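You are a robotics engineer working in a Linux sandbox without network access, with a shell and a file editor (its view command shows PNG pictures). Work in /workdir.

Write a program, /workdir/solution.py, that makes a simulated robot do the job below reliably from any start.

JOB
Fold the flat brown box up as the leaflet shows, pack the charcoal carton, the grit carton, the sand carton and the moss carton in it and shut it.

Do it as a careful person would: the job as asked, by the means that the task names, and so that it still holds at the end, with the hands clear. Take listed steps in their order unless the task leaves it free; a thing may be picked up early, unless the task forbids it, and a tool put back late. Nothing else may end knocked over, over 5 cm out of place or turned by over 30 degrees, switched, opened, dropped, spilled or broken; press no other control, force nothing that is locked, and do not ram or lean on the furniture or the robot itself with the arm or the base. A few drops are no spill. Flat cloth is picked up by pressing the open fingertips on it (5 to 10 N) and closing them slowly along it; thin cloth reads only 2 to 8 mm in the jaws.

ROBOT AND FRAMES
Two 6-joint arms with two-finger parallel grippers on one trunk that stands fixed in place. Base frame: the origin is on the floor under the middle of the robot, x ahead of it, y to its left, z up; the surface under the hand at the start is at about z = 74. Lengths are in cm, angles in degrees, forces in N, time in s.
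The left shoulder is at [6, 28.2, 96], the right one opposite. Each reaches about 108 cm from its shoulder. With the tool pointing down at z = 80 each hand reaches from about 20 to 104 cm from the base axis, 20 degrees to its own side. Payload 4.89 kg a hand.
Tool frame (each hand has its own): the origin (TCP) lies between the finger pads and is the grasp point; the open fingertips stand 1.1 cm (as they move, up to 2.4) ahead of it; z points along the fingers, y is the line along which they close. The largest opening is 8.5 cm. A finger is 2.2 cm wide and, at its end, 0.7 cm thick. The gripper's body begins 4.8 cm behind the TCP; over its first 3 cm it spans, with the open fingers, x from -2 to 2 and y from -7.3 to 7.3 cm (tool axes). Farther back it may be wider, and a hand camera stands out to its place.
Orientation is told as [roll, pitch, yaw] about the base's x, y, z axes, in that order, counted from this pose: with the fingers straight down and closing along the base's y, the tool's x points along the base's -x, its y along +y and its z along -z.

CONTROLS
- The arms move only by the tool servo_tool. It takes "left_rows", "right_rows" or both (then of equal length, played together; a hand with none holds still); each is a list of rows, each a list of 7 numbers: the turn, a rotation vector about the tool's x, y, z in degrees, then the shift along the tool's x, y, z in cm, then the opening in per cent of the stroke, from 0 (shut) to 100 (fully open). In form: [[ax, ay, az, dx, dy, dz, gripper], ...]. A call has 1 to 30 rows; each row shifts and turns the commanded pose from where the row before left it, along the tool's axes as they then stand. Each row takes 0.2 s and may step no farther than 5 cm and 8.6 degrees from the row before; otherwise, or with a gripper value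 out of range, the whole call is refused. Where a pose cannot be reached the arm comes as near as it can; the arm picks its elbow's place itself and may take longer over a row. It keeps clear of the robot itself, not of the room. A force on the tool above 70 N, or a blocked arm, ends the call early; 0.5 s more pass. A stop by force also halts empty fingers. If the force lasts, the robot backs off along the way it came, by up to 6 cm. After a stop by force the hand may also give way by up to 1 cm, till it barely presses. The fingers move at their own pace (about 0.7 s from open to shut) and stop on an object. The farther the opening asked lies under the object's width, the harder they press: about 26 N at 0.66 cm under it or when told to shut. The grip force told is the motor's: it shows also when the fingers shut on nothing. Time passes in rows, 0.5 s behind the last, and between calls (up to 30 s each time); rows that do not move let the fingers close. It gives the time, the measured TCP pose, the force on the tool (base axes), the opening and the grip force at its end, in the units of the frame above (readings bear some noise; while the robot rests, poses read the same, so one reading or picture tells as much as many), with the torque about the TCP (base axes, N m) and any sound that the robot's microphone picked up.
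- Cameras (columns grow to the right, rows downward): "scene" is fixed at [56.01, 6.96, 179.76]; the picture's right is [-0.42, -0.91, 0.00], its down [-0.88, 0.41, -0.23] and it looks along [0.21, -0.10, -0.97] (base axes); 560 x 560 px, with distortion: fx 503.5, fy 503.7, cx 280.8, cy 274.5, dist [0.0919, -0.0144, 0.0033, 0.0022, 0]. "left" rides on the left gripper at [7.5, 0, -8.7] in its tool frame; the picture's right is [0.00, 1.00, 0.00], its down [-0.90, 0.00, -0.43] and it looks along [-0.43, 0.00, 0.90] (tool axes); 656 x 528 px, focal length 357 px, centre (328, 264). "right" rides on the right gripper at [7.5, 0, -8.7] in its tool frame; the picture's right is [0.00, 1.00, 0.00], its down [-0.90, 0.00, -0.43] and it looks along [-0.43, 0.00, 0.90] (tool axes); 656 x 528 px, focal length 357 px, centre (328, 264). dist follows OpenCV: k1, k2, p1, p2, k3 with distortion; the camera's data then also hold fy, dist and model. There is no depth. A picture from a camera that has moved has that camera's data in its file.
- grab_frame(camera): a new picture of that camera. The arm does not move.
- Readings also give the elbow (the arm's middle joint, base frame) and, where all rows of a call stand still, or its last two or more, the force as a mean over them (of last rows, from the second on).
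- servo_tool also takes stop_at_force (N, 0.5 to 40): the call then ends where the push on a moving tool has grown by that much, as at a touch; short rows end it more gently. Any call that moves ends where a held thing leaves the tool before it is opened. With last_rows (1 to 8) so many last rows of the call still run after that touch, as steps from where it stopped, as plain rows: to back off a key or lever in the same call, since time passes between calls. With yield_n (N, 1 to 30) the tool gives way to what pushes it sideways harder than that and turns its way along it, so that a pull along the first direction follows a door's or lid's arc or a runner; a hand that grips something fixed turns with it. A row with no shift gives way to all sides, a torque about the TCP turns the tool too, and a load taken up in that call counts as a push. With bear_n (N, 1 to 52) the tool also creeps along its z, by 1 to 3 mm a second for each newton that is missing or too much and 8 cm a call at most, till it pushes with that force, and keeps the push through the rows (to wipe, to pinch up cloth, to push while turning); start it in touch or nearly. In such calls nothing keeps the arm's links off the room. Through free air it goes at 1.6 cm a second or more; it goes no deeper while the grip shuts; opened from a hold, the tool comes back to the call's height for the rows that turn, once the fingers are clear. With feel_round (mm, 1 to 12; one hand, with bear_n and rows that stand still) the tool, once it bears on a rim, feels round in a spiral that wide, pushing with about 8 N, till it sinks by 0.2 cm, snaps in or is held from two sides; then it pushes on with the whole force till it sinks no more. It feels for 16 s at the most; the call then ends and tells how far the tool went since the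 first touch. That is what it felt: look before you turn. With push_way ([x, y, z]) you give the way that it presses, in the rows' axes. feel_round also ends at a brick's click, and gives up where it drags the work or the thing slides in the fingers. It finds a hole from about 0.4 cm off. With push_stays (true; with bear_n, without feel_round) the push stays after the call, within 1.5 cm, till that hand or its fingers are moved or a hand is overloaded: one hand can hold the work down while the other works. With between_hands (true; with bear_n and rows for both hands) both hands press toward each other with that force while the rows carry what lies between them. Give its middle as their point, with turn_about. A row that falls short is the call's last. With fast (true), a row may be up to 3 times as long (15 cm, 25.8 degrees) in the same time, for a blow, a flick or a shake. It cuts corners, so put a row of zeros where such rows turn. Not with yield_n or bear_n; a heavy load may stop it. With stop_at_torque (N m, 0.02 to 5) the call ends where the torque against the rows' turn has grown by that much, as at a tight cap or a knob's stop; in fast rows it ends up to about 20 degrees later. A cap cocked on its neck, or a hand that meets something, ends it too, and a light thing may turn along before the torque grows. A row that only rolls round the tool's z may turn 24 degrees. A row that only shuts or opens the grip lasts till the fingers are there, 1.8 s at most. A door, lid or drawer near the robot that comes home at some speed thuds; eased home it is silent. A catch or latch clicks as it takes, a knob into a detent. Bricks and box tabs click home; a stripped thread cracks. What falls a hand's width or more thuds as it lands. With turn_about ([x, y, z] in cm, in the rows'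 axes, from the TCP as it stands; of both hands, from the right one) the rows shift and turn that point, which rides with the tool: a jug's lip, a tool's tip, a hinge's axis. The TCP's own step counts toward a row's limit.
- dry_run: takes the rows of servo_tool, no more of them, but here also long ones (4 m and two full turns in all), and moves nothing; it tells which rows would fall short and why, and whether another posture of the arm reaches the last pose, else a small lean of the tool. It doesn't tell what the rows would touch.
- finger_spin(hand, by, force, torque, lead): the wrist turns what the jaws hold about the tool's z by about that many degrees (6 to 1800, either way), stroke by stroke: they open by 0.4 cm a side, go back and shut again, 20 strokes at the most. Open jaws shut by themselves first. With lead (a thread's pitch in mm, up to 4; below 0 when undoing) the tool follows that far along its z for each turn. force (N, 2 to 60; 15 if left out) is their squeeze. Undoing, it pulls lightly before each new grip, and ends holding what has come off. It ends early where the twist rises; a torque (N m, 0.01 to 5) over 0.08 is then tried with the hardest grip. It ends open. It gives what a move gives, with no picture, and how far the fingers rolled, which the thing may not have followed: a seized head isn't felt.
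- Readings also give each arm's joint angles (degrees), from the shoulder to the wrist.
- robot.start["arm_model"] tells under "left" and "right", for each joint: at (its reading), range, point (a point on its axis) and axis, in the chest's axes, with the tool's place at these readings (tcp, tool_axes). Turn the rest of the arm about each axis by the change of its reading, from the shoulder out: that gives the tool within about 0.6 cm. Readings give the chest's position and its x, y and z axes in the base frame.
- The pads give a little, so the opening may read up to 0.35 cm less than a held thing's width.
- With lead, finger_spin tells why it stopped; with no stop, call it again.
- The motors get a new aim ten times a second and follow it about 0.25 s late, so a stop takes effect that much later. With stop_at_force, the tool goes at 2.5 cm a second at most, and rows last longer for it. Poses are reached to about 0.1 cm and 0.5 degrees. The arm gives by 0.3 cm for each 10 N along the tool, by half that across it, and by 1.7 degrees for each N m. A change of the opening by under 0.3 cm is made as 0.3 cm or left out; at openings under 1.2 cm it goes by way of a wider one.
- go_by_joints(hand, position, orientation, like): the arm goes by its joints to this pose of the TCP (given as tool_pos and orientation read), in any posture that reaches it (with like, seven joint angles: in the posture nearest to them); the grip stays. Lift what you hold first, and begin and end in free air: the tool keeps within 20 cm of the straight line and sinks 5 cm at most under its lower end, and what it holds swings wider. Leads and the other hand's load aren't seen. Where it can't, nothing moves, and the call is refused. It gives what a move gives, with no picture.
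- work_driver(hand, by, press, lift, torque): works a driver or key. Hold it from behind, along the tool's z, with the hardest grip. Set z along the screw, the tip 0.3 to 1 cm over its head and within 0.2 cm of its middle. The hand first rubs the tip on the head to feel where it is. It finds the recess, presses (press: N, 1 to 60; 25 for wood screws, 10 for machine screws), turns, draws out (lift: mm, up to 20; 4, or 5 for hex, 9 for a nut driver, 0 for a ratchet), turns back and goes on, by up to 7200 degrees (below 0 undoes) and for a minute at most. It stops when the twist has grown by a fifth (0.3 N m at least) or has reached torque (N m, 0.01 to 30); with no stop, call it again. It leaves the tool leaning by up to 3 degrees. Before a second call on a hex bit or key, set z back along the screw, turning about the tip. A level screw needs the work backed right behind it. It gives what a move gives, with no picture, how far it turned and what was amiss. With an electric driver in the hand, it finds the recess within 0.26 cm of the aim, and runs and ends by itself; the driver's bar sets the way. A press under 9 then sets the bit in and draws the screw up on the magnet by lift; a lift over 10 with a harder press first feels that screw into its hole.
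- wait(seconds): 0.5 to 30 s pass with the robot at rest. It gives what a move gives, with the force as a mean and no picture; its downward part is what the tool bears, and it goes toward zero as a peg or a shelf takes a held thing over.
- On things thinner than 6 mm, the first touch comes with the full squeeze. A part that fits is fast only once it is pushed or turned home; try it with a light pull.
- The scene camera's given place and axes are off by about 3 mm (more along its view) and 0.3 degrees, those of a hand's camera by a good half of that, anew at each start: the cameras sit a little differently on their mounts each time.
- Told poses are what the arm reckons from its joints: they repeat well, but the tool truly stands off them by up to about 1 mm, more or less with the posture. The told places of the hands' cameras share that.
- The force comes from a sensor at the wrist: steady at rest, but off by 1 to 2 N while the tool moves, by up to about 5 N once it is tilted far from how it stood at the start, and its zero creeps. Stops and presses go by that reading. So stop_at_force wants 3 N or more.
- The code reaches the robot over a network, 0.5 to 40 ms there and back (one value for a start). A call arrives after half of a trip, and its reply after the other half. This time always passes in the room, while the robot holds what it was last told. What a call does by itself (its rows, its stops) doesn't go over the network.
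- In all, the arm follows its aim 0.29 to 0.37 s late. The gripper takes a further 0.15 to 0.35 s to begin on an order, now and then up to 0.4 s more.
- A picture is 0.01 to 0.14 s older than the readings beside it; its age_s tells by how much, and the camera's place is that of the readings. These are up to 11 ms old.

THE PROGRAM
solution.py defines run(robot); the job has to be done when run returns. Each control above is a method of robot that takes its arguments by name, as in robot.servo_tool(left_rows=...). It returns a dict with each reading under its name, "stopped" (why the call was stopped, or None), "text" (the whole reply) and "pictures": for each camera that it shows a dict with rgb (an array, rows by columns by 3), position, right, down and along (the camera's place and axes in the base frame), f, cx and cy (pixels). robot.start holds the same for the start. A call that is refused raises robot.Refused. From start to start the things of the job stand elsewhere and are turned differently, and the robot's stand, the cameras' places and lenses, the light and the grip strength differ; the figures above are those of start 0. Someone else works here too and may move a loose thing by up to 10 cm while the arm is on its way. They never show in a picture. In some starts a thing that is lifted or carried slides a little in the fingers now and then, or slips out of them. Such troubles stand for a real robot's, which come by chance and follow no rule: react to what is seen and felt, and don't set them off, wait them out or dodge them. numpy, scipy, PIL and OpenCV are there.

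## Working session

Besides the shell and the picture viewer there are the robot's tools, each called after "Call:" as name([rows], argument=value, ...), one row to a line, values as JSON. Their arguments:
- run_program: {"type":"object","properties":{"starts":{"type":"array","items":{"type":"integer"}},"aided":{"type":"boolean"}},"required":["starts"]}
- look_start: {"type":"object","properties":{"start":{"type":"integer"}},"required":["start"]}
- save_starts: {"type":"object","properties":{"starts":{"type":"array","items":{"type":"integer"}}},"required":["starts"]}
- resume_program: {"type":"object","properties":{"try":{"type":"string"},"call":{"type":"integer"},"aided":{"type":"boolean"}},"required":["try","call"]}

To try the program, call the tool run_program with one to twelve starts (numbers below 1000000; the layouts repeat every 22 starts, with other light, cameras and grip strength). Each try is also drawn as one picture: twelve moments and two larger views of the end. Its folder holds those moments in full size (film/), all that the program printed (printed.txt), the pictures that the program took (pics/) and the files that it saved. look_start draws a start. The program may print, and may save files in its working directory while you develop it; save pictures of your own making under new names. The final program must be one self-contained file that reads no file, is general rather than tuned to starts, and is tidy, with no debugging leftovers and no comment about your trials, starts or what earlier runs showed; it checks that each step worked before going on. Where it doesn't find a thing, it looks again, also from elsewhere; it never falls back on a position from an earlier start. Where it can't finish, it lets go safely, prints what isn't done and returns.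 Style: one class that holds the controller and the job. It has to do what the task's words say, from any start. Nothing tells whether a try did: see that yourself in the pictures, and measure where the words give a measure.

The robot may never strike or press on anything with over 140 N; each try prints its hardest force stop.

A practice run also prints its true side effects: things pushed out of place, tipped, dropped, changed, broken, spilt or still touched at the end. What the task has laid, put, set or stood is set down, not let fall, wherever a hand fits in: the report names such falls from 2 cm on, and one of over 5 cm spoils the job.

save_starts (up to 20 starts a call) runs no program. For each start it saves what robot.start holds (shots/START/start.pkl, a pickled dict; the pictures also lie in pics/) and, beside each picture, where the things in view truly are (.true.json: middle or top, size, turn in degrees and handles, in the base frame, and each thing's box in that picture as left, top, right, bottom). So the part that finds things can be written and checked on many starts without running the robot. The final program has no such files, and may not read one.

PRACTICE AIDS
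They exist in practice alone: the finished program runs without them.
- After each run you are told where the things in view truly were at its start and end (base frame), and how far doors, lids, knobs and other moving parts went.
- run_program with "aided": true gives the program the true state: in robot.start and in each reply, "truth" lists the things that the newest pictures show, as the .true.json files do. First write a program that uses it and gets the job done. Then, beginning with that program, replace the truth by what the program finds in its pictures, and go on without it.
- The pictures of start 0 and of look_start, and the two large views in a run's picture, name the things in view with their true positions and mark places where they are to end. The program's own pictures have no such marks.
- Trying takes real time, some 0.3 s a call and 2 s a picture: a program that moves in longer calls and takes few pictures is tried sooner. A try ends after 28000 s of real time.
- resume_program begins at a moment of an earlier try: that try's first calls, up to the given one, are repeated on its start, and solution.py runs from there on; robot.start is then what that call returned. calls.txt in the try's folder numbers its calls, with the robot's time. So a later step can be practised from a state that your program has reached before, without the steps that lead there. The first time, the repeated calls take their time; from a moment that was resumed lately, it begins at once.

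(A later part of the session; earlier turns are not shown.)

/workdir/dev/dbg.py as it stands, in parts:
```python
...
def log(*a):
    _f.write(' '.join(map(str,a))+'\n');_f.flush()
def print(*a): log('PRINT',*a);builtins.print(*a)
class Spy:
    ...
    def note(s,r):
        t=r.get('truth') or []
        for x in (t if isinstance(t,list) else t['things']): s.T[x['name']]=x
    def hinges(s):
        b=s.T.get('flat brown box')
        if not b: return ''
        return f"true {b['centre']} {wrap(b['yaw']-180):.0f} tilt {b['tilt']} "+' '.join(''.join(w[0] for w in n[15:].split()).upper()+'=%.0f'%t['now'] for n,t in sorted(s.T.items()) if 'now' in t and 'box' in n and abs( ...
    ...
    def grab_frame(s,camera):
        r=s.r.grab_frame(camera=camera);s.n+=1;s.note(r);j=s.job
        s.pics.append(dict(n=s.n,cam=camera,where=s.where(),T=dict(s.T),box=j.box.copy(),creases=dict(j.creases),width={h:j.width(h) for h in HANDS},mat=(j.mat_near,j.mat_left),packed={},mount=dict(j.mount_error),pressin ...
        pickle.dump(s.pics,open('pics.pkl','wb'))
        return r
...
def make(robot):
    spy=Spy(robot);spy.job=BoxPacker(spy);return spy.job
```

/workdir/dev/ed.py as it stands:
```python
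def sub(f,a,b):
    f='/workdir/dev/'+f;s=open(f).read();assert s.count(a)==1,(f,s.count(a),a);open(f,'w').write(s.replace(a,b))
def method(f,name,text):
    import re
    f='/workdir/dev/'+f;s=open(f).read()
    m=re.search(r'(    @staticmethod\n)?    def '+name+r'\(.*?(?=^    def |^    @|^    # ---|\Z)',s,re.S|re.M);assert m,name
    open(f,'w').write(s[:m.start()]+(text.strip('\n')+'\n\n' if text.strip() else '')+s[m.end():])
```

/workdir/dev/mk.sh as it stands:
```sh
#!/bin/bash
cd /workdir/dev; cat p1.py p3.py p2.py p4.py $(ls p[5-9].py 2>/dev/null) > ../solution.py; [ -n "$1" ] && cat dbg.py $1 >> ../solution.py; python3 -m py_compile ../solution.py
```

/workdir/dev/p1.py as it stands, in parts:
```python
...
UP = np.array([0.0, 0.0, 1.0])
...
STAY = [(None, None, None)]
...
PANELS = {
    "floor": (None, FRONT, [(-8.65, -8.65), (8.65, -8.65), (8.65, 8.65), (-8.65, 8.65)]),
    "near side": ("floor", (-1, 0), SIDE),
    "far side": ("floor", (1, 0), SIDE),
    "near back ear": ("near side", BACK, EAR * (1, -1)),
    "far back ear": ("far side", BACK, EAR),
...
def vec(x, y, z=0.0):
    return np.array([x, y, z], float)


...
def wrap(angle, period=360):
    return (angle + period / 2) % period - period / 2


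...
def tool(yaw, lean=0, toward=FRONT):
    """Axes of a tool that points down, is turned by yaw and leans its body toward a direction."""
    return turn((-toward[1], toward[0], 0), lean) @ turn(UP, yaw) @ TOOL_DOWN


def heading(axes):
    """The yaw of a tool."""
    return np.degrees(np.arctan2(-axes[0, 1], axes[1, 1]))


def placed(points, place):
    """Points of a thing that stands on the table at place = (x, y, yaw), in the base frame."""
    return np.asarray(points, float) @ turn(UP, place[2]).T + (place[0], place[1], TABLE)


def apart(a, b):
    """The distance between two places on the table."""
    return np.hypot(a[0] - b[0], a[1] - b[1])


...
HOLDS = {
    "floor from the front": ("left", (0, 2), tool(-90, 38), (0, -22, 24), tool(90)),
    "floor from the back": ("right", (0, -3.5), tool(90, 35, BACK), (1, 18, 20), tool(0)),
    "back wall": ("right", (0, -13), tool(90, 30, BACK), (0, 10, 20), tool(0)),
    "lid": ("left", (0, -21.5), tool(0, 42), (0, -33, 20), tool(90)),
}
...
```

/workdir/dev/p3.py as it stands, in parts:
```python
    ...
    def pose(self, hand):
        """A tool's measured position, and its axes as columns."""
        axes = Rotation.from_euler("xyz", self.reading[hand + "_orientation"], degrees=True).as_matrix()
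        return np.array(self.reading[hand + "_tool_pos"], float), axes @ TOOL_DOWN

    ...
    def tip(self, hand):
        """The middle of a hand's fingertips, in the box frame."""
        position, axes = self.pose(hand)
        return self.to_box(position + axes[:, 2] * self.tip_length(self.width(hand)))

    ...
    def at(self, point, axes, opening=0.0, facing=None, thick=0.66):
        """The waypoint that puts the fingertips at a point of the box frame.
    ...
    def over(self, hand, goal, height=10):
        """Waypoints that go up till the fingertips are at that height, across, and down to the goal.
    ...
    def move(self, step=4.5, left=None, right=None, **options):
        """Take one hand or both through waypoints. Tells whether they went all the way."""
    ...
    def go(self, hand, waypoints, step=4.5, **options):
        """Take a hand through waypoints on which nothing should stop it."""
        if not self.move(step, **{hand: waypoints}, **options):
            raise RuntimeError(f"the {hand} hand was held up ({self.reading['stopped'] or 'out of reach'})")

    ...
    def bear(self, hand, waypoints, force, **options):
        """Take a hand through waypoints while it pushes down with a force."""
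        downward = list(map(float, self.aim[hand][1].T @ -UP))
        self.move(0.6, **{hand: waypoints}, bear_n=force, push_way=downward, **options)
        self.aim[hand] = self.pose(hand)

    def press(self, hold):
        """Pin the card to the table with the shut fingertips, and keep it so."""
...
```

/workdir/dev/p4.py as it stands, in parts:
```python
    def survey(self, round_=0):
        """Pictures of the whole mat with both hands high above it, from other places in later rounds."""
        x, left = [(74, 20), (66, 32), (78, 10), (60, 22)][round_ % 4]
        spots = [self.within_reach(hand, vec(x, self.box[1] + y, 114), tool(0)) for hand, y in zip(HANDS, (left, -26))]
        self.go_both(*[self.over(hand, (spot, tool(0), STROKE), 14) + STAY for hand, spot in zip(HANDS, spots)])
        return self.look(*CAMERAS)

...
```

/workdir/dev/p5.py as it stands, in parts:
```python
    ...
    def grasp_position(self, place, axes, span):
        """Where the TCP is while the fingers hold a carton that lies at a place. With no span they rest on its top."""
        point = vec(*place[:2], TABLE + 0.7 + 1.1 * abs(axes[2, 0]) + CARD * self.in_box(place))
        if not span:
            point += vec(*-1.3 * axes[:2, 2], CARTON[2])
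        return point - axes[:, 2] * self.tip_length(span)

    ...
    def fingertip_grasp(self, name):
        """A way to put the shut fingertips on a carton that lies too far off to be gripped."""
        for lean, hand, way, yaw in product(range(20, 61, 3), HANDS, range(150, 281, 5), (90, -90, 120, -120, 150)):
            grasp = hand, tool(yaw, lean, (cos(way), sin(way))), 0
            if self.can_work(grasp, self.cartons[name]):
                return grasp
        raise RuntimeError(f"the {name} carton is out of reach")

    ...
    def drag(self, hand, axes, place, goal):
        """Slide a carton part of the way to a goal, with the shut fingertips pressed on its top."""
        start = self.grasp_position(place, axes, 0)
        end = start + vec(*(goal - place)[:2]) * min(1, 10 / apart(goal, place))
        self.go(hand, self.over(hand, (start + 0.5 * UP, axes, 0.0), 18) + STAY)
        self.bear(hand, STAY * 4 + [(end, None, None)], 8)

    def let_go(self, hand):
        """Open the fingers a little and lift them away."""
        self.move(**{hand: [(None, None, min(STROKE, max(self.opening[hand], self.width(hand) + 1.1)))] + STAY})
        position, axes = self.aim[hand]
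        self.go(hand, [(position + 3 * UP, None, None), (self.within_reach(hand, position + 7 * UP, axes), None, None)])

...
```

View /workdir/runs/074_start1101/film.png

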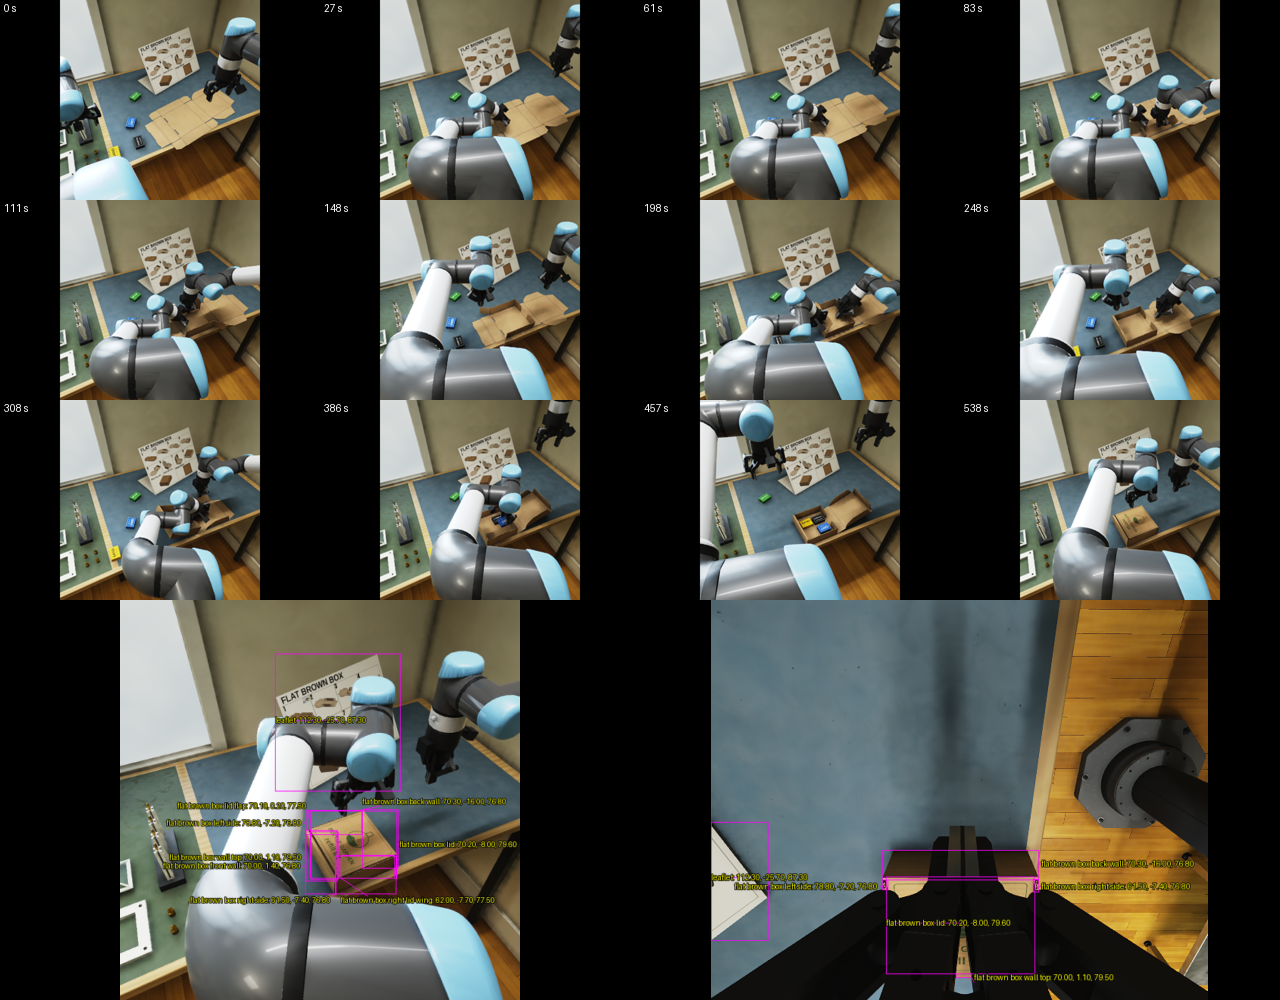

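```bash
cd /workdir/dev && cat > x3.py <<'E'
def run(robot):
    c=make(robot)
    c.__dict__.update(box=np.array([70.2,-7.4,0.]),creases={**{n:90 for n in PANELS if n not in('floor','lid')},'back wall':22},mat_near=62,mat_left=25.25,clicks=2,bench=np.array([69,-17,0.]))
    try:
        for ml,force,stroke in ((20,8,4),(25,4,4),(25,14,4),(25,8,4)):
            c.survey();t=c.robot.T['moss carton'];place=np.array([*t['centre'][:2],t['yaw']]);c.cartons={'moss':place};c.mat_left=ml
            hand,axes,_=c.fingertip_grasp('moss');log('AT',place,hand,heading(axes),axes[:,2],force)
            if hand=='right': c.go("left", [(c.aim["left"][0] + vec(0, 14), None, None)]);look=c.aim['right']
            start=c.grasp_position(place,axes,0)
            c.go(hand, c.over(hand, (start + 0.5 * UP, axes, 0.0), 18) + STAY)
            c.bear(hand, STAY * 4 + [(start+stroke*vec(-.95,.3), None, None)], force)
            c.robot.grab_frame('scene')
            c.let_go(hand)
            if hand=='right': c.go(hand, c.over(hand, (*look, None), 14))
        c.survey();log(c.robot.T['moss carton'])
    except Exception: log(traceback.format_exc());print('CRASH',traceback.format_exc()[-200:])
E
./mk.sh x3.py
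```

```text
(no output)
```

Call:
resume_program(try="073_start1101", call=215, aided=true)

```text
start 1101: the program ran to its end; ended at 480 s after 27 calls; force stops 0; side effects: none; picture: runs/075_start1101/film.png
truly, at the start (base frame, cm): flat brown box middle [73.1, -14.1, 74.1], turned -170.0 degrees; charcoal carton middle [69.2, 13.2, 75.0], turned -4.0 degrees; flat brown box inside top [73.1, -14.2, 74.3], turned -170.0 degrees; grit carton middle [81.9, 13.0, 75.0], turned 149.0 degrees; sand carton middle [68.2, 25.5, 75.0], turned -3.0 degrees; moss carton middle [100.3, 4.1, 75.0], turned -60.0 degrees; corner post middle [81.8, 36.5, 81.9], turned -90.0 degrees; finial middle [72.8, 33.4, 75.4], turned -90.0 degrees; finial middle [68.2, 33.4, 75.4], turned -90.0 degrees; corner post middle [86.4, 36.5, 81.9], turned -90.0 degrees; finial middle [72.8, 38.0, 75.4], turned -90.0 degrees; finial middle [68.2, 38.0, 75.4], turned -90.0 degrees; corner post middle [91.0, 36.5, 81.9], turned -90.0 degrees; post holder middle [88.7, 36.5, 75.1], turned -90.0 degrees; top frame middle [72.2, 52.2, 74.5], turned -90.0 degrees; corner post middle [95.6, 36.5, 81.9], turned -90.0 degrees
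truly, at the end (base frame, cm): flat brown box middle [70.2, -7.4, 74.1], turned -179.0 degrees; charcoal carton middle [73.4, -11.4, 75.3], turned -89.0 degrees; flat brown box inside top [70.2, -7.6, 74.3], turned -179.0 degrees; grit carton middle [66.9, -11.2, 75.3], turned 91.0 degrees; sand carton middle [73.4, -4.0, 75.3], turned -88.0 degrees; moss carton middle [98.4, 12.3, 75.0], turned -58.0 degrees; corner post middle [95.6, 36.5, 81.9], turned -90.0 degrees; corner post middle [91.0, 36.5, 81.9], turned -90.0 degrees; corner post middle [86.4, 36.5, 81.9], turned -90.0 degrees; post holder middle [88.7, 36.5, 75.1], turned -90.0 degrees; flat brown box left side middle [78.8, -7.3, 76.8], turned to 90.4 degrees (shut 90.0, open 0.0); corner post middle [81.8, 36.5, 81.9], turned -90.0 degrees; flat brown box wall top middle [70.1, 0.9, 79.5], turned to 88.3 degrees (shut 90.0, open 0.0); flat brown box front wall middle [70.1, 1.3, 76.8], turned to 89.5 degrees (shut 90.0, open 0.0); flat brown box inner wall middle [70.1, 0.6, 76.9], turned to 90.9 degrees (shut 90.0, open 0.0); flat brown box lid flap middle [70.5, -35.7, 84.1], turned to 82.2 degrees (shut 90.0, open 0.0)
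truly, parts that move: flat brown box lid flap turns from 90 (shut) to 0 (open) degrees: 82.2 at the start, 82.2 to 82.2 on the way, 82.2 at the end; flat brown box left lid wing turns from 90 (shut) to 0 (open) degrees: 91.5 at the start, 91.5 to 91.5 on the way, 91.5 at the end; flat brown box right lid wing turns from 90 (shut) to 0 (open) degrees: 90 at the start, 90 to 90 on the way, 90 at the end; flat brown box lid turns from 90 (shut) to 0 (open) degrees: -1.3 at the start, -1.3 to -1.3 on the way, -1.3 at the end; flat brown box wall top turns from 90 (shut) to 0 (open) degrees: 88.3 at the start, 88.3 to 88.3 on the way, 88.3 at the end; flat brown box front wall turns from 90 (shut) to 0 (open) degrees: 89.5 at the start, 89.5 to 89.5 on the way, 89.5 at the end; flat brown box inner wall turns from 90 (shut) to 0 (open) degrees: 90.9 at the start, 90.9 to 90.9 on the way, 90.9 at the end; flat brown box right front ear turns from 90 (shut) to 0 (open) degrees: 89.6 at the start, 89.6 to 89.6 on the way, 89.6 at the end
CRASH ^^^^^
  File "solution.py", line 232, in go
    raise RuntimeError(f"the {hand} hand was held up ({self.reading['stopped'] or 'out of reach'})")
RuntimeError: the left hand was held up (out of reach)
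```

```bash
cd /workdir/dev && cat ../runs/075_start1101/log.txt | cut -c1-200 | grep -v survey
```

```text
AT [107.2   9.3 -60. ] left 132.7697962347369 [ 0.8   0.07 -0.6 ] 8
5 t=444  l [36.02 16.54  3.77] F[ 0.6 -0.7 -0.5] w0.0 
6 t=447 bear:241 l [32.38 17.63  2.74] F[ 5.4 -3.1 10. ] w0.0 
8 t=449 let_go:743 l [32.38 17.63  2.83] F[ 1.5 -1.1  1.9] w1.15 
9 t=450 let_go:745 l [32.29 17.76  8.89] F[ 0.8 -0.8 -1.1] w1.09 
AT [103.9  10.5 -58. ] left 93.42943175049986 [ 0.42 -0.24 -0.87] 4
14 t=460  l [32.86 18.31  2.77] F[0.7 0.1 0.2] w0.0 
15 t=462 bear:241 l [29.25 19.66  2.51] F[3.1 1.1 4. ] w0.0 
17 t=464 let_go:743 l [29.27 19.65  2.7 ] F[ 1.  -0.6  3.4] w1.09 
18 t=465 let_go:745 l [29.19 19.49  9.11] F[ 1.  -0.5 -0.4] w1.09 
AT [101.5  11.2 -59. ] left 91.39218181024557 [ 0.31 -0.14 -0.94] 14
23 t=474  l [30.77 18.59  3.18] F[ 0.7 -0.8  0.5] w0.0 
24 t=476 bear:241 l [27.28 19.72  2.3 ] F[ 7.7 -2.2 16. ] w0.0 
26 t=479 let_go:743 l [27.25 19.76  2.54] F[ 1.4 -0.4  3.6] w1.09 
27 t=480 let_go:745 l [27.07 19.85  8.14] F[ 1.2  0.1 -0.2] w1.09 
Traceback (most recent call last):
  File "solution.py", line 1201, in run
    c.let_go(hand)
    ~~~~~~~~^^^^^^
  File "solution.py", line 745, in let_go
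    self.go(hand, [(position + 3 * UP, None, None), (self.within_reach(hand, position + 7 * UP, axes), None, None)])
    ~~~~~~~^^^^^^^^^^^^^^^^^^^^^^^^^^^^^^^^^^^^^^^^^^^^^^^^^^^^^^^^^^^^^^^^^^^^^^^^^^^^^^^^^^^^^^^^^^^^^^^^^^^^^^^^^
  File "solution.py", line 232, in go
    raise RuntimeError(f"the {hand} hand was held up ({self.reading['stopped'] or 'out of reach'})")
RuntimeError: the left hand was held up (out of reach)

PRINT CRASH ^^^^^
  File "solution.py", line 232, in go
    raise RuntimeError(f"the {hand} hand was held up ({self.reading['stopped'] or 'out of reach'})")
RuntimeError: the left hand was held up (out of reach)
```

```bash
cd /workdir/dev && python3 - <<'E'
from ed import *
method('p3.py','release','''    def lift_off(self, hand):
        """End a downward push. The arm has given under it, so it first has to unbend."""
        position, axes = self.aim[hand]
        self.aim[hand] = (position - 1.8 * UP, axes)
        self.move(1.2, **{hand: [(position + 6 * UP, None, None)] + STAY})
        self.aim[hand] = self.pose(hand)

    def release(self):
        """Stop pinning the card."""
        if self.pressing:
            hand, self.pressing = HOLDS[self.pressing][0], None
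            self.lift_off(hand)
''')
sub('p5.py','min(1, 10 / apart(goal, place))','min(1, 5 / apart(goal, place))')
sub('p5.py','''[(end, None, None)], 8)
''','''[(end, None, None)], 10)
        self.lift_off(hand)
''')
E
sed -n 14,40p ../runs/073_start1101/calls.txt | tr '\n' ';'; echo; cat ../runs/073_start1108/printed.txt;  sed -n 14,60p ../runs/073_start1108/calls.txt | tr '\n' ';'; echo; grep -h -B3 "passed its limit" ../runs/0[3-7]*/log.txt | cut -c1-230 | head -60
```

```text
14 22.5 s grab_frame;15 22.6 s grab_frame;16 22.6 s grab_frame;17 24.6 s servo_tool;18 27.4 s servo_tool;19 28.3 s servo_tool;20 30.0 s servo_tool;21 30.0 s grab_frame;22 30.1 s grab_frame;23 34.0 s servo_tool;24 35.2 s servo_tool;25 36.4 s servo_tool;26 38.6 s servo_tool;27 40.1 s servo_tool;28 41.6 s servo_tool;29 42.9 s servo_tool;30 44.7 s servo_tool;31 49.3 s servo_tool;32 49.3 s grab_frame;33 49.4 s grab_frame;34 49.4 s grab_frame;35 54.5 s servo_tool;36 58.6 s servo_tool;37 59.5 s servo_tool;38 61.1 s servo_tool;39 61.2 s grab_frame;40 61.2 s grab_frame;
Setback: the right hand was held up (stopped in row 5 (left hand): the force on the tool passed its limit at 70 N (the readings are from after the stop); the commanded pose is now the measured one).
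The box is folded, packed and shut.
14 24.4 s grab_frame;15 24.4 s grab_frame;16 24.5 s grab_frame;17 27.0 s servo_tool;18 31.5 s servo_tool;19 31.6 s grab_frame;20 31.6 s grab_frame;21 31.7 s grab_frame;22 33.9 s servo_tool;23 36.6 s servo_tool;24 37.5 s servo_tool;25 39.1 s servo_tool;26 39.2 s grab_frame;27 39.3 s grab_frame;28 43.2 s servo_tool;29 44.5 s servo_tool;30 45.8 s servo_tool;31 48.1 s servo_tool;32 49.6 s servo_tool;33 51.1 s servo_tool;34 52.5 s servo_tool;35 54.4 s servo_tool;36 59.0 s servo_tool;37 59.1 s grab_frame;38 59.1 s grab_frame;39 59.2 s grab_frame;40 64.9 s servo_tool;41 69.0 s servo_tool;42 69.9 s servo_tool;43 71.6 s servo_tool;44 71.6 s grab_frame;45 71.7 s grab_frame;46 75.6 s servo_tool;47 76.9 s servo_tool;48 78.5 s servo_tool;49 82.0 s servo_tool;50 87.3 s servo_tool;51 94.0 s servo_tool;52 97.3 s servo_tool;53 99.8 s servo_tool;54 102.9 s servo_tool;55 104.2 s servo_tool;56 105.8 s servo_tool;57 109.3 s servo_tool;58 114.6 s servo_tool;59 121.3 s servo_tool;60 124.6 s servo_tool;
  CARTONS False grit [66.75  1.79 24.82] e[-0.05  0.09] moss [98.18 10.13  0.98] e[1.08 0.03]
the box and the cartons were not all found
17 t=16 drag:478 l [-1.96  7.95  2.01] F[-0.1 -1.  -0.5] w0.0 r [ -2.08 -19.99   1.55] F[-0.3 -0.3  0.7] w0.0 
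18 t=18 drag:482 l [2.58 6.61 0.8 ] F[-2.8  1.1  4.4] w0.0 r [ -5.09 -20.16   0.29] F[-2.   0.   4.5] w0.0 stopped in row 8 (right hand): the force on the tool passed its limit at 70 N (the readings are from after the stop); the c
--
  CARTONS False charcoal [ 63.89  -3.1  -47.14] e[ 0.09 -0.2 ] grit [ 82.27   2.13 -12.5 ] e[ 0.27 -0.17] moss [92.    7.54 74.84] e[ 0.2  -0.36]
the box and the cartons were not all found
17 t=16 drag:478 l [-2.03  7.88  1.99] F[-0.5 -0.5 -1.1] w0.0 r [ -2.13 -20.02   1.44] F[-0.2 -0.3  0.4] w0.0 
18 t=18 drag:482 l [0.38 3.17 0.86] F[ 0.3 -0.3 -0.7] w0.0 r [  1.24 -25.01   0.31] F[ 0.3 -0.5  0. ] w0.0 stopped in row 8 (right hand): the force on the tool passed its limit at 70 N (the readings are from after the stop); the c
--
34 t=61 work:1044>attempt:1021>raise_sides:849>fold_over:841 r [-5.1  -1.    1.31] F[-2.2 -1.1 25.4] w0.0 pin[ 3  0 34] 
35 t=63 work:1044>attempt:1021>raise_sides:849>fold_over:842 r [-13.34  -1.06   4.66] F[ 0.4 -0.1  0. ] w0.0 pin[ 2  1 35] 
36 t=66 rk:1044>attempt:1021>raise_sides:849>fold_over:839>crack:807 r [15.15 -1.05  0.03] F[-0.5 -0.3 -0.2] w0.0 pin[ 2  1 36] 
37 t=68 rk:1044>attempt:1021>raise_sides:849>fold_over:839>crack:810 r [14.56 -1.2   0.25] F[-1.6 -0.8  2.1] w0.0 pin[-1  0  1] stopped in row 5 (left hand): the force on the tool passed its limit at 70 N (the readings are from af
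PRINT Setback: the right hand was held up (stopped in row 5 (left hand): the force on the tool passed its limit at 70 N (the readings are from after the stop); the commanded pose is now the measured one).
--
    ~~~~~~~^^^^^^^^^^^^^^^^^^^^^^^^^^^^^^^^^^^^^^^^^^^
  File "solution.py", line 222, in go
    raise RuntimeError(f"the {hand} hand was held up ({self.reading['stopped'] or 'out of reach'})")
RuntimeError: the right hand was held up (stopped in row 5 (left hand): the force on the tool passed its limit at 70 N (the readings are from after the stop); the commanded pose is now the measured one)
--
91 t=194 :1045>attempt:1024>finish_front_wall:941>roll_front_wall:904 l [0.03 7.91 5.56] F[-2.2  5.3  9.4] w3.0 pin[-6 -3 34] 
92 t=196 :1045>attempt:1024>finish_front_wall:941>roll_front_wall:907 l [0.04 7.99 5.23] F[-3.5  8.5 19.8] w3.08 pin[-5 -3 33] 
93 t=198 :1045>attempt:1024>finish_front_wall:941>roll_front_wall:907 l [0.05 7.58 4.91] F[-7.9 11.5 41.5] w3.64 pin[-3 -2 34] 
94 t=199 :1045>attempt:1024>finish_front_wall:941>roll_front_wall:907 l [0.18 7.87 4.84] F[-1.   0.6  1. ] w4.2 pin[-3 -1  8] stopped in row 6 (left hand): the force on the tool passed its limit at 74 N (the readings are from afte
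--
48 t=83 work:1066>attempt:1045>raise_sides:858>fold_over:850 r [-5.4  -1.11  0.29] F[-0.8 -0.4  2.9] w0.0 pin[ 1 -0 34] 
49 t=85 work:1066>attempt:1045>raise_sides:858>fold_over:851 r [-13.42  -1.14   4.62] F[-0.2 -0.   0.3] w0.0 pin[ 2 -0 33] 
50 t=88 rk:1066>attempt:1045>raise_sides:858>fold_over:844>crack:818 r [15.23 -1.1   0.01] F[-1.1 -0.8  4.2] w0.0 pin[ 3 -1 34] 
51 t=90 rk:1066>attempt:1045>raise_sides:858>fold_over:844>crack:821 r [14.7  -1.14  0.  ] F[-1.2 -0.9  4.1] w0.0 pin[-1 -1  0] stopped in row 5 (left hand): the force on the tool passed its limit at 70 N (the readings are from af
PRINT Setback: the right hand was held up (stopped in row 5 (left hand): the force on the tool passed its limit at 70 N (the readings are from after the stop); the commanded pose is now the measured one).
--
33 t=54 work:1091>attempt:1070>raise_sides:880>pin:816>press:233 l [0.03 1.92 0.94] F[-5.6  4.2 34.9] w0.0 
  BOX True [ 70.07 -22.    -1.99] true [70.1, -22.1, 74.1] -2 tilt 0 
36 t=58 091>attempt:1070>raise_sides:882>fold_over:867>lift_edge:842 r [-15.24  -0.92  -0.58] F[0.3 0.3 0.7] w0.0 pin[-5  3 35] 
37 t=60 091>attempt:1070>raise_sides:882>fold_over:867>lift_edge:845 r [-14.79  -0.96  -0.7 ] F[0.1 0.3 0.1] w0.0 pin[3 1 3] stopped in row 5 (left hand): the force on the tool passed its limit at 70 N (the readings are from after
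PRINT Setback: the right hand was held up (stopped in row 5 (left hand): the force on the tool passed its limit at 70 N (the readings are from after the stop); the commanded pose is now the measured one).
```

```bash
cd /workdir/dev && cat > x3.py <<'E'
def run(robot):
    c=make(robot)
    yaw=heading(c.aim['right'][1])-90
    c.box=np.array([0,0,yaw]);t=c.tip('left');c.box[:2]=placed(t-vec(0,2),c.box)[:2]
    t=c.tip('right');c.box[:2]=placed(vec(t[0]+13.95+.7+.66,0),c.box)[:2]
    c.__dict__.update(mat_near=62,mat_left=25.25,bench=np.array([69,-17,0.]),pressing='floor from the front')
    log(c.box,c.tip('left'),c.tip('right'),c.force('left'),c.robot.hinges())
    out=vec(-1,0);spot=vec(-13.95,-1);axes=tool(90);rng=np.random.default_rng(0)
    def edge(inward,z): return c.at(spot-inward*out+z*UP,axes,facing=out)
    try:
        for k in range(40):
            step=(0.4,0.4,0.15)[k%3];b=0.54+(rng.uniform(-.1,.1) if k else 0)
            ok=c.move(step,right=[edge(b,-0.6)]*2);log('   STEP',step,ok)
            c.move(right=[edge(-0.7+rng.uniform(-.1,.1),-0.6)]*2)
            if not ok: c.release();c.press('floor from the front')
    except Exception: log(traceback.format_exc());print('CRASH',traceback.format_exc()[-200:])
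E
./mk.sh x3.py
```

```text
(no output)
```

Call:
resume_program(try="073_start1101", call=24, aided=true)

```text
start 1101: the program ran to its end; ended at 161 s after 84 calls; force stops 1, the hardest at 70 N; side effects: kit box is still touched; picture: runs/076_start1101/film.png
truly, at the start (base frame, cm): flat brown box middle [73.1, -14.1, 74.1], turned -170.0 degrees; charcoal carton middle [69.2, 13.2, 75.0], turned -4.0 degrees; flat brown box inside top [73.1, -14.2, 74.3], turned -170.0 degrees; grit carton middle [81.9, 13.0, 75.0], turned 149.0 degrees; sand carton middle [68.2, 25.5, 75.0], turned -3.0 degrees; moss carton middle [100.3, 4.1, 75.0], turned -60.0 degrees; corner post middle [81.8, 36.5, 81.9], turned -90.0 degrees; finial middle [72.8, 33.4, 75.4], turned -90.0 degrees; finial middle [68.2, 33.4, 75.4], turned -90.0 degrees; corner post middle [86.4, 36.5, 81.9], turned -90.0 degrees; finial middle [72.8, 38.0, 75.4], turned -90.0 degrees; finial middle [68.2, 38.0, 75.4], turned -90.0 degrees; corner post middle [91.0, 36.5, 81.9], turned -90.0 degrees; post holder middle [88.7, 36.5, 75.1], turned -90.0 degrees; top frame middle [72.2, 52.2, 74.5], turned -90.0 degrees; corner post middle [95.6, 36.5, 81.9], turned -90.0 degrees
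truly, at the end (base frame, cm): flat brown box middle [70.1, -17.5, 74.1], turned -178.0 degrees; charcoal carton middle [69.2, 13.2, 75.0], turned -4.0 degrees; flat brown box inside top [70.1, -17.7, 74.3], turned -178.0 degrees; grit carton middle [81.9, 13.0, 75.0], turned 149.0 degrees; sand carton middle [68.2, 25.5, 75.0], turned -3.0 degrees; moss carton middle [100.3, 4.1, 75.0], turned -60.0 degrees; flat brown box right side middle [58.7, -17.9, 74.2], turned to 0.1 degrees (shut 90.0, open 0.0); flat brown box front wall middle [69.6, -6.2, 74.2], turned to 0.0 degrees (shut 90.0, open 0.0); flat brown box wall top middle [69.5, -3.2, 74.2], turned to 0.1 degrees (shut 90.0, open 0.0); flat brown box right back ear middle [59.2, -29.2, 74.2], turned to 0.3 degrees (shut 90.0, open 0.0); flat brown box left side middle [81.4, -17.1, 74.2], turned to 0.2 degrees (shut 90.0, open 0.0); flat brown box right front ear middle [58.4, -6.7, 74.2], turned to 0.1 degrees (shut 90.0, open 0.0); flat brown box inner wall middle [69.4, -0.3, 74.2], turned to 0.0 degrees (shut 90.0, open 0.0); flat brown box left front ear middle [80.9, -5.9, 74.2], turned to 0.1 degrees (shut 90.0, open 0.0); flat brown box back wall middle [70.5, -28.8, 74.1], turned to 0.0 degrees (shut 90.0, open 0.0); flat brown box left back ear middle [81.8, -28.4, 74.2], turned to 0.1 degrees (shut 90.0, open 0.0)
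truly, parts that move: flat brown box lid turns from 90 (shut) to 0 (open) degrees: 0 at the start, 0 to 0.1 on the way, 0.1 at the end; flat brown box right lid wing turns from 90 (shut) to 0 (open) degrees: 0 at the start, 0 to 0.4 on the way, 0.4 at the end; flat brown box inner wall turns from 90 (shut) to 0 (open) degrees: -0 at the start, -0 to -0 on the way, 0 at the end; flat brown box back wall turns from 90 (shut) to 0 (open) degrees: -0 at the start, -0.1 to 0.1 on the way, 0 at the end; flat brown box wall top turns from 90 (shut) to 0 (open) degrees: -0 at the start, -0 to 0.2 on the way, 0.1 at the end; flat brown box lid flap turns from 90 (shut) to 0 (open) degrees: 0 at the start, 0 to 0.4 on the way, 0.4 at the end; flat brown box left lid wing turns from 90 (shut) to 0 (open) degrees: 0 at the start, 0 to 0.7 on the way, 0.7 at the end; flat brown box right back ear turns from 90 (shut) to 0 (open) degrees: 0 at the start, 0 to 0.3 on the way, 0.3 at the end
```

```bash
cd /workdir/dev && head -1 ../runs/076_start1101/log.txt; grep -B1 STEP ../runs/076_start1101/log.txt | grep -v '^--' | paste - - | cut -c1-170
```

```text
[ 69.36 -17.48   1.5 ] [-0.16  2.    0.88] [-15.31  -1.01  -0.59] [-6.92  2.98 35.3 ] true [69.4, -17.5, 74.1] 2 tilt 0 
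1 t=36  r [-14.95  -1.02  -0.72] F[ 0.5 -0.   0.2] w0.0 pin[1 1 5] stopped in row 4 (left hand): the force on the tool passed its limit at 70 N (the readings are from aft
7 t=46  r [-14.58  -1.02  -0.54] F[-12.2  -2.4   2.7] w0.0 pin[-2  2 34] 	   STEP 0.4 True
9 t=50  r [-14.56  -0.99  -0.53] F[-9.9 -0.7  1.9] w0.0 pin[-2  2 34] 	   STEP 0.15 True
11 t=52  r [-14.55  -1.    -0.53] F[-12.7  -0.3   4.8] w0.0 pin[-1  2 33] 	   STEP 0.4 True
13 t=55  r [-14.55  -1.    -0.54] F[-11.4   0.1   2.7] w0.0 pin[-1  1 33] 	   STEP 0.4 True
15 t=59  r [-14.53  -1.02  -0.51] F[-14.   -1.5   3.4] w0.0 pin[-0  2 34] 	   STEP 0.15 True
17 t=61  r [-14.55  -0.97  -0.55] F[-8.9 -0.9  1.6] w0.0 pin[-0  2 34] 	   STEP 0.4 True
19 t=64  r [-14.53  -1.01  -0.54] F[-9.3  0.   3.1] w0.0 pin[-0  2 34] 	   STEP 0.4 True
21 t=67  r [-14.48  -0.98  -0.49] F[-8.9  1.4  4.4] w0.0 pin[-0  1 33] 	   STEP 0.15 True
23 t=70  r [-14.5   -0.97  -0.53] F[-12.3  -0.2   4.6] w0.0 pin[ 0  1 33] 	   STEP 0.4 True
25 t=73  r [-14.49  -1.02  -0.53] F[-10.5  -0.7   2.7] w0.0 pin[-0  1 33] 	   STEP 0.4 True
27 t=76  r [-14.5   -0.99  -0.53] F[-8.8  1.7  1.9] w0.0 pin[ 0  1 33] 	   STEP 0.15 True
29 t=79  r [-14.46  -1.02  -0.51] F[-13.4  -0.2   5.2] w0.0 pin[ 1  1 33] 	   STEP 0.4 True
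31 t=82  r [-14.5   -0.97  -0.52] F[-10.7   0.1   4. ] w0.0 pin[ 1  1 33] 	   STEP 0.4 True
33 t=85  r [-14.48  -1.01  -0.53] F[-14.2  -2.1   3.8] w0.0 pin[ 1  1 34] 	   STEP 0.15 True
35 t=88  r [-14.46  -0.97  -0.5 ] F[-11.6   0.3   4.7] w0.0 pin[ 1  1 33] 	   STEP 0.4 True
37 t=91  r [-14.49  -0.99  -0.54] F[-11.2   0.3   4.4] w0.0 pin[ 1  1 33] 	   STEP 0.4 True
39 t=94  r [-14.48  -0.99  -0.54] F[-12.5   0.4   2.4] w0.0 pin[ 1  1 33] 	   STEP 0.15 True
41 t=97  r [-14.46  -1.03  -0.52] F[-10.4  -1.7   4. ] w0.0 pin[ 1  1 33] 	   STEP 0.4 True
43 t=100  r [-14.47  -0.99  -0.53] F[-13.8  -2.5   3.6] w0.0 pin[ 2  1 33] 	   STEP 0.4 True
45 t=103  r [-14.49  -1.03  -0.55] F[-12.    0.3   2.7] w0.0 pin[ 2  1 33] 	   STEP 0.15 True
47 t=106  r [-14.44  -1.03  -0.51] F[-11.3  -1.3   4.6] w0.0 pin[ 2  1 33] 	   STEP 0.4 True
49 t=108  r [-14.44  -0.96  -0.53] F[-10.4   0.4   3.6] w0.0 pin[ 2  1 33] 	   STEP 0.4 True
51 t=112  r [-14.45  -1.03  -0.56] F[-13.8  -2.9   3.6] w0.0 pin[ 2  1 33] 	   STEP 0.15 True
53 t=115  r [-14.45  -1.04  -0.5 ] F[-12.8  -0.2   3.2] w0.0 pin[ 2  1 33] 	   STEP 0.4 True
55 t=118  r [-14.44  -1.01  -0.52] F[-14.   -3.    3.2] w0.0 pin[ 2  1 34] 	   STEP 0.4 True
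57 t=121  r [-14.44  -0.99  -0.53] F[-9.7 -1.   2.3] w0.0 pin[ 2  0 35] 	   STEP 0.15 True
59 t=124  r [-14.41  -0.99  -0.53] F[-9.8 -0.3  4. ] w0.0 pin[ 2  0 35] 	   STEP 0.4 True
61 t=126  r [-14.42  -0.99  -0.54] F[-9.7 -0.9  2.5] w0.0 pin[ 2  0 35] 	   STEP 0.4 True
63 t=130  r [-14.41  -0.99  -0.52] F[-14.5  -2.7   5.9] w0.0 pin[ 2 -0 34] 	   STEP 0.15 True
65 t=133  r [-14.41  -0.99  -0.52] F[-9.9 -1.   2.3] w0.0 pin[ 2  0 35] 	   STEP 0.4 True
67 t=135  r [-14.42  -1.    -0.54] F[-12.7   0.    3.6] w0.0 pin[ 2 -0 35] 	   STEP 0.4 True
69 t=139  r [-14.42  -1.03  -0.54] F[-14.3  -2.9   3.4] w0.0 pin[ 3  0 34] 	   STEP 0.15 True
71 t=142  r [-14.42  -1.01  -0.56] F[-13.9  -2.8   3.6] w0.0 pin[ 3 -0 35] 	   STEP 0.4 True
73 t=145  r [-14.42  -1.03  -0.54] F[-16.4  -1.3   3.9] w0.0 pin[ 3  0 34] 	   STEP 0.4 True
75 t=148  r [-14.4   -1.02  -0.53] F[-10.8  -1.3   4.9] w0.0 pin[ 3  0 35] 	   STEP 0.15 True
77 t=151  r [-14.4   -1.02  -0.55] F[-16.8  -1.9   4.1] w0.0 pin[ 3  0 35] 	   STEP 0.4 True
79 t=154  r [-14.37  -0.98  -0.52] F[-17.1  -1.7   6.5] w0.0 pin[ 4 -0 34] 	   STEP 0.4 True
81 t=157  r [-14.4   -0.98  -0.53] F[-12.4  -0.1   2.6] w0.0 pin[ 3  0 34] 	   STEP 0.15 True
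83 t=160  r [-14.39  -1.    -0.54] F[-17.   -1.7   4.3] w0.0 pin[ 4  0 34] 	   STEP 0.4 True
```

```bash
cd /workdir/dev && python3 - <<'E'
s=open('x3.py').read()
a=s.index('        for k in range(40)');b=s.index('    except Exception')
open('x3h.txt','w').write(s[:a]);open('x3t.txt','w').write(s[b:])
E
cat > xx.sh <<'E'
#!/bin/bash
cd /workdir/dev; (cat x3h.txt; sed 's/^/        /'; cat x3t.txt) > x3.py; ./mk.sh x3.py
E
chmod +x xx.sh; ./xx.sh <<'E'
c.move(right=STAY*12)
for b in np.arange(-0.6,0.55,0.1):
    if not c.move(right=[edge(b,-0.6)]*2): break
c.robot.grab_frame('scene');log(c.robot.hinges(),c.reading['text'])
E
```

```text
(no output)
```

Call:
resume_program(try="073_start1101", call=24, aided=true)

```text
start 1101: the program ran to its end; ended at 51 s after 14 calls; force stops 0; side effects: kit box is still touched; kit box right side is still touched; picture: runs/077_start1101/film.png
truly, at the start (base frame, cm): flat brown box middle [73.1, -14.1, 74.1], turned -170.0 degrees; charcoal carton middle [69.2, 13.2, 75.0], turned -4.0 degrees; flat brown box inside top [73.1, -14.2, 74.3], turned -170.0 degrees; grit carton middle [81.9, 13.0, 75.0], turned 149.0 degrees; sand carton middle [68.2, 25.5, 75.0], turned -3.0 degrees; moss carton middle [100.3, 4.1, 75.0], turned -60.0 degrees; corner post middle [81.8, 36.5, 81.9], turned -90.0 degrees; finial middle [72.8, 33.4, 75.4], turned -90.0 degrees; finial middle [68.2, 33.4, 75.4], turned -90.0 degrees; corner post middle [86.4, 36.5, 81.9], turned -90.0 degrees; finial middle [72.8, 38.0, 75.4], turned -90.0 degrees; finial middle [68.2, 38.0, 75.4], turned -90.0 degrees; corner post middle [91.0, 36.5, 81.9], turned -90.0 degrees; post holder middle [88.7, 36.5, 75.1], turned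 -90.0 degrees; top frame middle [72.2, 52.2, 74.5], turned -90.0 degrees; corner post middle [95.6, 36.5, 81.9], turned -90.0 degrees
truly, at the end (base frame, cm): flat brown box middle [69.8, -17.5, 74.1], turned -178.0 degrees; flat brown box inside top [69.8, -17.7, 74.3], turned -178.0 degrees; grit carton middle [81.9, 13.0, 75.0], turned 149.0 degrees; moss carton middle [100.3, 4.1, 75.0], turned -60.0 degrees; flat brown box right side middle [58.5, -17.9, 74.1], turned to -0.4 degrees (shut 90.0, open 0.0); flat brown box front wall middle [69.4, -6.2, 74.1], turned to 0.0 degrees (shut 90.0, open 0.0); flat brown box right back ear middle [58.9, -29.1, 74.1], turned to 0.2 degrees (shut 90.0, open 0.0); flat brown box left side middle [81.1, -17.2, 74.2], turned to 0.2 degrees (shut 90.0, open 0.0); flat brown box right front ear middle [58.1, -6.6, 74.1], turned to 0.1 degrees (shut 90.0, open 0.0); flat brown box back wall middle [70.2, -28.8, 74.2], turned to 0.0 degrees (shut 90.0, open 0.0); flat brown box left back ear middle [81.5, -28.4, 74.2], turned to 0.0 degrees (shut 90.0, open 0.0); flat brown box right lid wing middle [60.3, -40.3, 74.2], turned to 0.4 degrees (shut 90.0, open 0.0); flat brown box lid middle [70.5, -39.6, 74.2], turned to -0.0 degrees (shut 90.0, open 0.0); flat brown box left lid wing middle [80.8, -39.6, 74.2], turned to 0.7 degrees (shut 90.0, open 0.0); flat brown box lid flap middle [70.8, -50.0, 74.2], turned to 0.4 degrees (shut 90.0, open 0.0); leaflet middle [112.3, -25.7, 87.3], turned -74.0 degrees
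truly, parts that move: flat brown box right side turns from 90 (shut) to 0 (open) degrees: 0.2 at the start, -0.4 to 0.2 on the way, -0.4 at the end; flat brown box front wall turns from 90 (shut) to 0 (open) degrees: 0 at the start, 0 to 0 on the way, 0 at the end; flat brown box wall top turns from 90 (shut) to 0 (open) degrees: 0.2 at the start, 0.2 to 0.2 on the way, 0.2 at the end; flat brown box right back ear turns from 90 (shut) to 0 (open) degrees: 0 at the start, 0 to 0.2 on the way, 0.2 at the end; flat brown box left side turns from 90 (shut) to 0 (open) degrees: 0.2 at the start, 0.2 to 0.2 on the way, 0.2 at the end; flat brown box right front ear turns from 90 (shut) to 0 (open) degrees: 0.1 at the start, 0.1 to 0.1 on the way, 0.1 at the end; flat brown box back wall turns from 90 (shut) to 0 (open) degrees: 0.1 at the start, 0 to 0.1 on the way, 0 at the end; flat brown box left back ear turns from 90 (shut) to 0 (open) degrees: 0 at the start, 0 to 0 on the way, 0 at the end
```

```bash
cd /workdir/dev && cut -c1-200 ../runs/077_start1101/log.txt
```

```text
[ 69.36 -17.48   1.5 ] [-0.16  2.    0.88] [-15.31  -1.01  -0.59] [-6.92  2.98 35.3 ] true [69.4, -17.5, 74.1] 2 tilt 0 
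1 t=38  r [-15.31  -1.01  -0.59] F[-0.  -0.1  0.2] w0.0 pin[-7  3 35] 
2 t=39  r [-15.16  -0.99  -0.66] F[ 0.1 -0.2  0. ] w0.0 pin[-7  3 35] 
3 t=40  r [-15.08  -0.97  -0.61] F[-0.5  0.1  1. ] w0.0 pin[-7  3 35] 
4 t=42  r [-15.08  -0.98  -0.63] F[-4.9 -1.   1.9] w0.0 pin[-6  2 35] 
5 t=42  r [-15.04  -0.99  -0.61] F[-6.8 -0.2  0.6] w0.0 pin[-6  2 35] 
6 t=44  r [-15.    -1.    -0.63] F[-7.8 -0.1  2.2] w0.0 pin[-5  2 35] 
7 t=45  r [-14.91  -1.01  -0.63] F[-9.8 -2.6  2.8] w0.0 pin[-3  2 34] 
8 t=46  r [-14.87  -1.02  -0.62] F[-11.1  -1.1   1.6] w0.0 pin[-2  2 34] 
9 t=47  r [-14.86  -1.03  -0.64] F[-12.7  -1.5   3.6] w0.0 pin[-1  1 34] 
10 t=48  r [-14.79  -1.02  -0.64] F[-14.4  -2.6   2.1] w0.0 pin[ 1  1 34] 
11 t=49  r [-14.76  -1.02  -0.66] F[-16.1  -2.6   4.3] w0.0 pin[ 2  1 34] 
12 t=50  r [-14.7   -1.03  -0.64] F[-16.7  -1.4   3.2] w0.0 pin[ 3  1 34] 
13 t=51  r [-14.68  -1.04  -0.66] F[-18.4  -1.5   5.5] w0.0 pin[ 4  0 33] 
true [69.8, -17.5, 74.1] 2 tilt 0  time_s: 51.1
left_tool_pos: [69.45, -13.98, 76.76]
left_orientation: [1.3, -39.1, -89.0]
left_force: [4.0, 0.6, 33.2]
left_still pressing with: 35
left_wrist_torque: [-0.05, 0.02, -0.04]
left_width: 0.0
left_grip_force: 14.0
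left_joint angles: [22.7, 57.1, 0.0, 76.3, 152.8, 55.4, -59.7]
left_elbow: [38.71, 27.6, 119.09]
right_tool_pos: [54.74, -18.9, 75.72]
right_orientation: [0.7, 0.2, 91.9]
right_force: [-18.4, -2.0, 5.5]
right_wrist_torque: [-0.02, 0.2, 0.12]
right_width: 0.0
right_grip_force: 19.2
right_joint angles: [11.0, 30.0, 0.0, 116.9, 146.0, 90.1, -80.9]
right_elbow: [26.7, -37.29, 132.8]
right joints allow a turn about the tool's z of: [250.0, -90.0]
chest position: [-0.1, 0.03, 96.0]
chest axes: [[1.0, 0.0, 0.0012], [0.0, 1.0, -0.0002], [-0.0012, 0.0002, 1.0]]
```

```bash
cd /workdir/dev && ./xx.sh <<'E'
import collections
N=collections.Counter();S=collections.Counter();H='floor from the front';H0=HOLDS[H]
def locate():
    c.robot.r.grab_frame(camera='left') if 0 else None
    c.robot.note(c.robot.r.grab_frame(camera='left'));b=c.robot.T['flat brown box'];c.box=np.array([*b['centre'][:2],wrap(b['yaw']-180)])
side=-1
for k in range(210):
    step,u=((0.4,0),(0.15,0),(0.4,1.6))[k%3]
    HOLDS[H]=(H0[0],(u+rng.uniform(-.35,.35),2+rng.uniform(-.3,.3)),*H0[2:])
    c.release();c.go('left',[c.at((*HOLDS[H][1],2),H0[2],facing=UP)]);c.go('left',[c.at((*HOLDS[H][1],.6),H0[2],facing=UP)]);c.bear('left',STAY*5,35,push_stays=True);c.pressing=H
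    locate()
    new=1 if c.box[0]>70.3 else -1 if c.box[0]<68.3 else side
    out=vec(new,0);spot=vec(13.95*new,-1);start,depth=(-.6,-.6) if new<0 else (-.2,-.5)
    if new!=side: c.go('right',c.over('right',edge(-0.7,1),4))
    side=new
    c.go('right',[edge(-0.7,z) for z in (0.3,start,start)])
    ok=c.move(step,right=[edge(0.54,depth)]*2);N[step,u,side]+=1;S[step,u,side]+=bool(c.reading['stopped']);log('   STEP',step,u,side,ok,c.tip('left'))
    c.move(right=[edge(-1,start),edge(-1,.5)])
print(sorted((k,S[k],N[k]) for k in N))
E
```

```text
(no output)
```

Call:
resume_program(try="073_start1101", call=24, aided=true)

```text
start 1101: the program ran to its end; ended at 2168 s after 1681 calls; force stops 0; side effects: kit box is still touched; picture: runs/078_start1101/film.png
truly, at the start (base frame, cm): flat brown box middle [73.1, -14.1, 74.1], turned -170.0 degrees; charcoal carton middle [69.2, 13.2, 75.0], turned -4.0 degrees; flat brown box inside top [73.1, -14.2, 74.3], turned -170.0 degrees; grit carton middle [81.9, 13.0, 75.0], turned 149.0 degrees; sand carton middle [68.2, 25.5, 75.0], turned -3.0 degrees; moss carton middle [100.3, 4.1, 75.0], turned -60.0 degrees; corner post middle [81.8, 36.5, 81.9], turned -90.0 degrees; finial middle [72.8, 33.4, 75.4], turned -90.0 degrees; finial middle [68.2, 33.4, 75.4], turned -90.0 degrees; corner post middle [86.4, 36.5, 81.9], turned -90.0 degrees; finial middle [72.8, 38.0, 75.4], turned -90.0 degrees; finial middle [68.2, 38.0, 75.4], turned -90.0 degrees; corner post middle [91.0, 36.5, 81.9], turned -90.0 degrees; post holder middle [88.7, 36.5, 75.1], turned -90.0 degrees; top frame middle [72.2, 52.2, 74.5], turned -90.0 degrees; corner post middle [95.6, 36.5, 81.9], turned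 -90.0 degrees
truly, at the end (base frame, cm): flat brown box middle [76.2, -21.5, 74.1], turned 173.0 degrees; charcoal carton middle [69.2, 13.2, 75.0], turned -4.0 degrees; flat brown box inside top [76.2, -21.7, 74.3], turned 173.0 degrees; moss carton middle [100.3, 4.1, 75.0], turned -60.0 degrees; flat brown box left side middle [87.4, -22.9, 74.1], turned to 0.0 degrees (shut 90.0, open 0.0); flat brown box front wall middle [77.6, -10.3, 74.2], turned to 0.1 degrees (shut 90.0, open 0.0); flat brown box wall top middle [78.0, -7.3, 74.2], turned to -0.1 degrees (shut 90.0, open 0.0); flat brown box left back ear middle [86.0, -34.1, 74.2], turned to 0.1 degrees (shut 90.0, open 0.0); flat brown box left front ear middle [88.8, -11.7, 74.2], turned to 0.1 degrees (shut 90.0, open 0.0); flat brown box right side middle [65.0, -20.1, 74.2], turned to 0.1 degrees (shut 90.0, open 0.0); flat brown box inner wall middle [78.3, -4.4, 74.2], turned to -0.1 degrees (shut 90.0, open 0.0); flat brown box back wall middle [74.8, -32.8, 74.1], turned to 0.0 degrees (shut 90.0, open 0.0); flat brown box right front ear middle [66.4, -9.0, 74.2], turned to 0.0 degrees (shut 90.0, open 0.0); flat brown box right back ear middle [63.6, -31.3, 74.2], turned to 0.2 degrees (shut 90.0, open 0.0); leaflet middle [112.3, -25.7, 87.3], turned -74.0 degrees; flat brown box left lid wing middle [83.6, -45.1, 74.2], turned to 0.2 degrees (shut 90.0, open 0.0)
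truly, parts that move: flat brown box right side turns from 90 (shut) to 0 (open) degrees: 0.2 at the start, -0.2 to 0.2 on the way, 0.1 at the end; flat brown box front wall turns from 90 (shut) to 0 (open) degrees: 0 at the start, 0 to 0.1 on the way, 0.1 at the end; flat brown box wall top turns from 90 (shut) to 0 (open) degrees: 0.2 at the start, -0.1 to 0.2 on the way, -0.1 at the end; flat brown box right back ear turns from 90 (shut) to 0 (open) degrees: 0 at the start, 0 to 0.6 on the way, 0.2 at the end; flat brown box left side turns from 90 (shut) to 0 (open) degrees: 0.2 at the start, -0 to 1.1 on the way, 0 at the end; flat brown box right front ear turns from 90 (shut) to 0 (open) degrees: 0.1 at the start, 0 to 0.3 on the way, 0 at the end; flat brown box back wall turns from 90 (shut) to 0 (open) degrees: 0.1 at the start, 0 to 0.1 on the way, 0 at the end; flat brown box left back ear turns from 90 (shut) to 0 (open) degrees: 0 at the start, 0 to 0.2 on the way, 0.1 at the end
[((0.15, 0, -1), 0, 1), ((0.15, 0, 1), 0, 69), ((0.4, 0, -1), 0, 2), ((0.4, 0, 1), 0, 68), ((0.4, 1.6, -1), 0, 1), ((0.4, 1.6, 1), 0, 69)]
```

```bash
cd /workdir/dev; grep -A1 "passed its" ../runs/078_start1101/log.txt | cut -c1-150; grep -c STEP ../runs/078_start1101/log.txt
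```

```text
210
```

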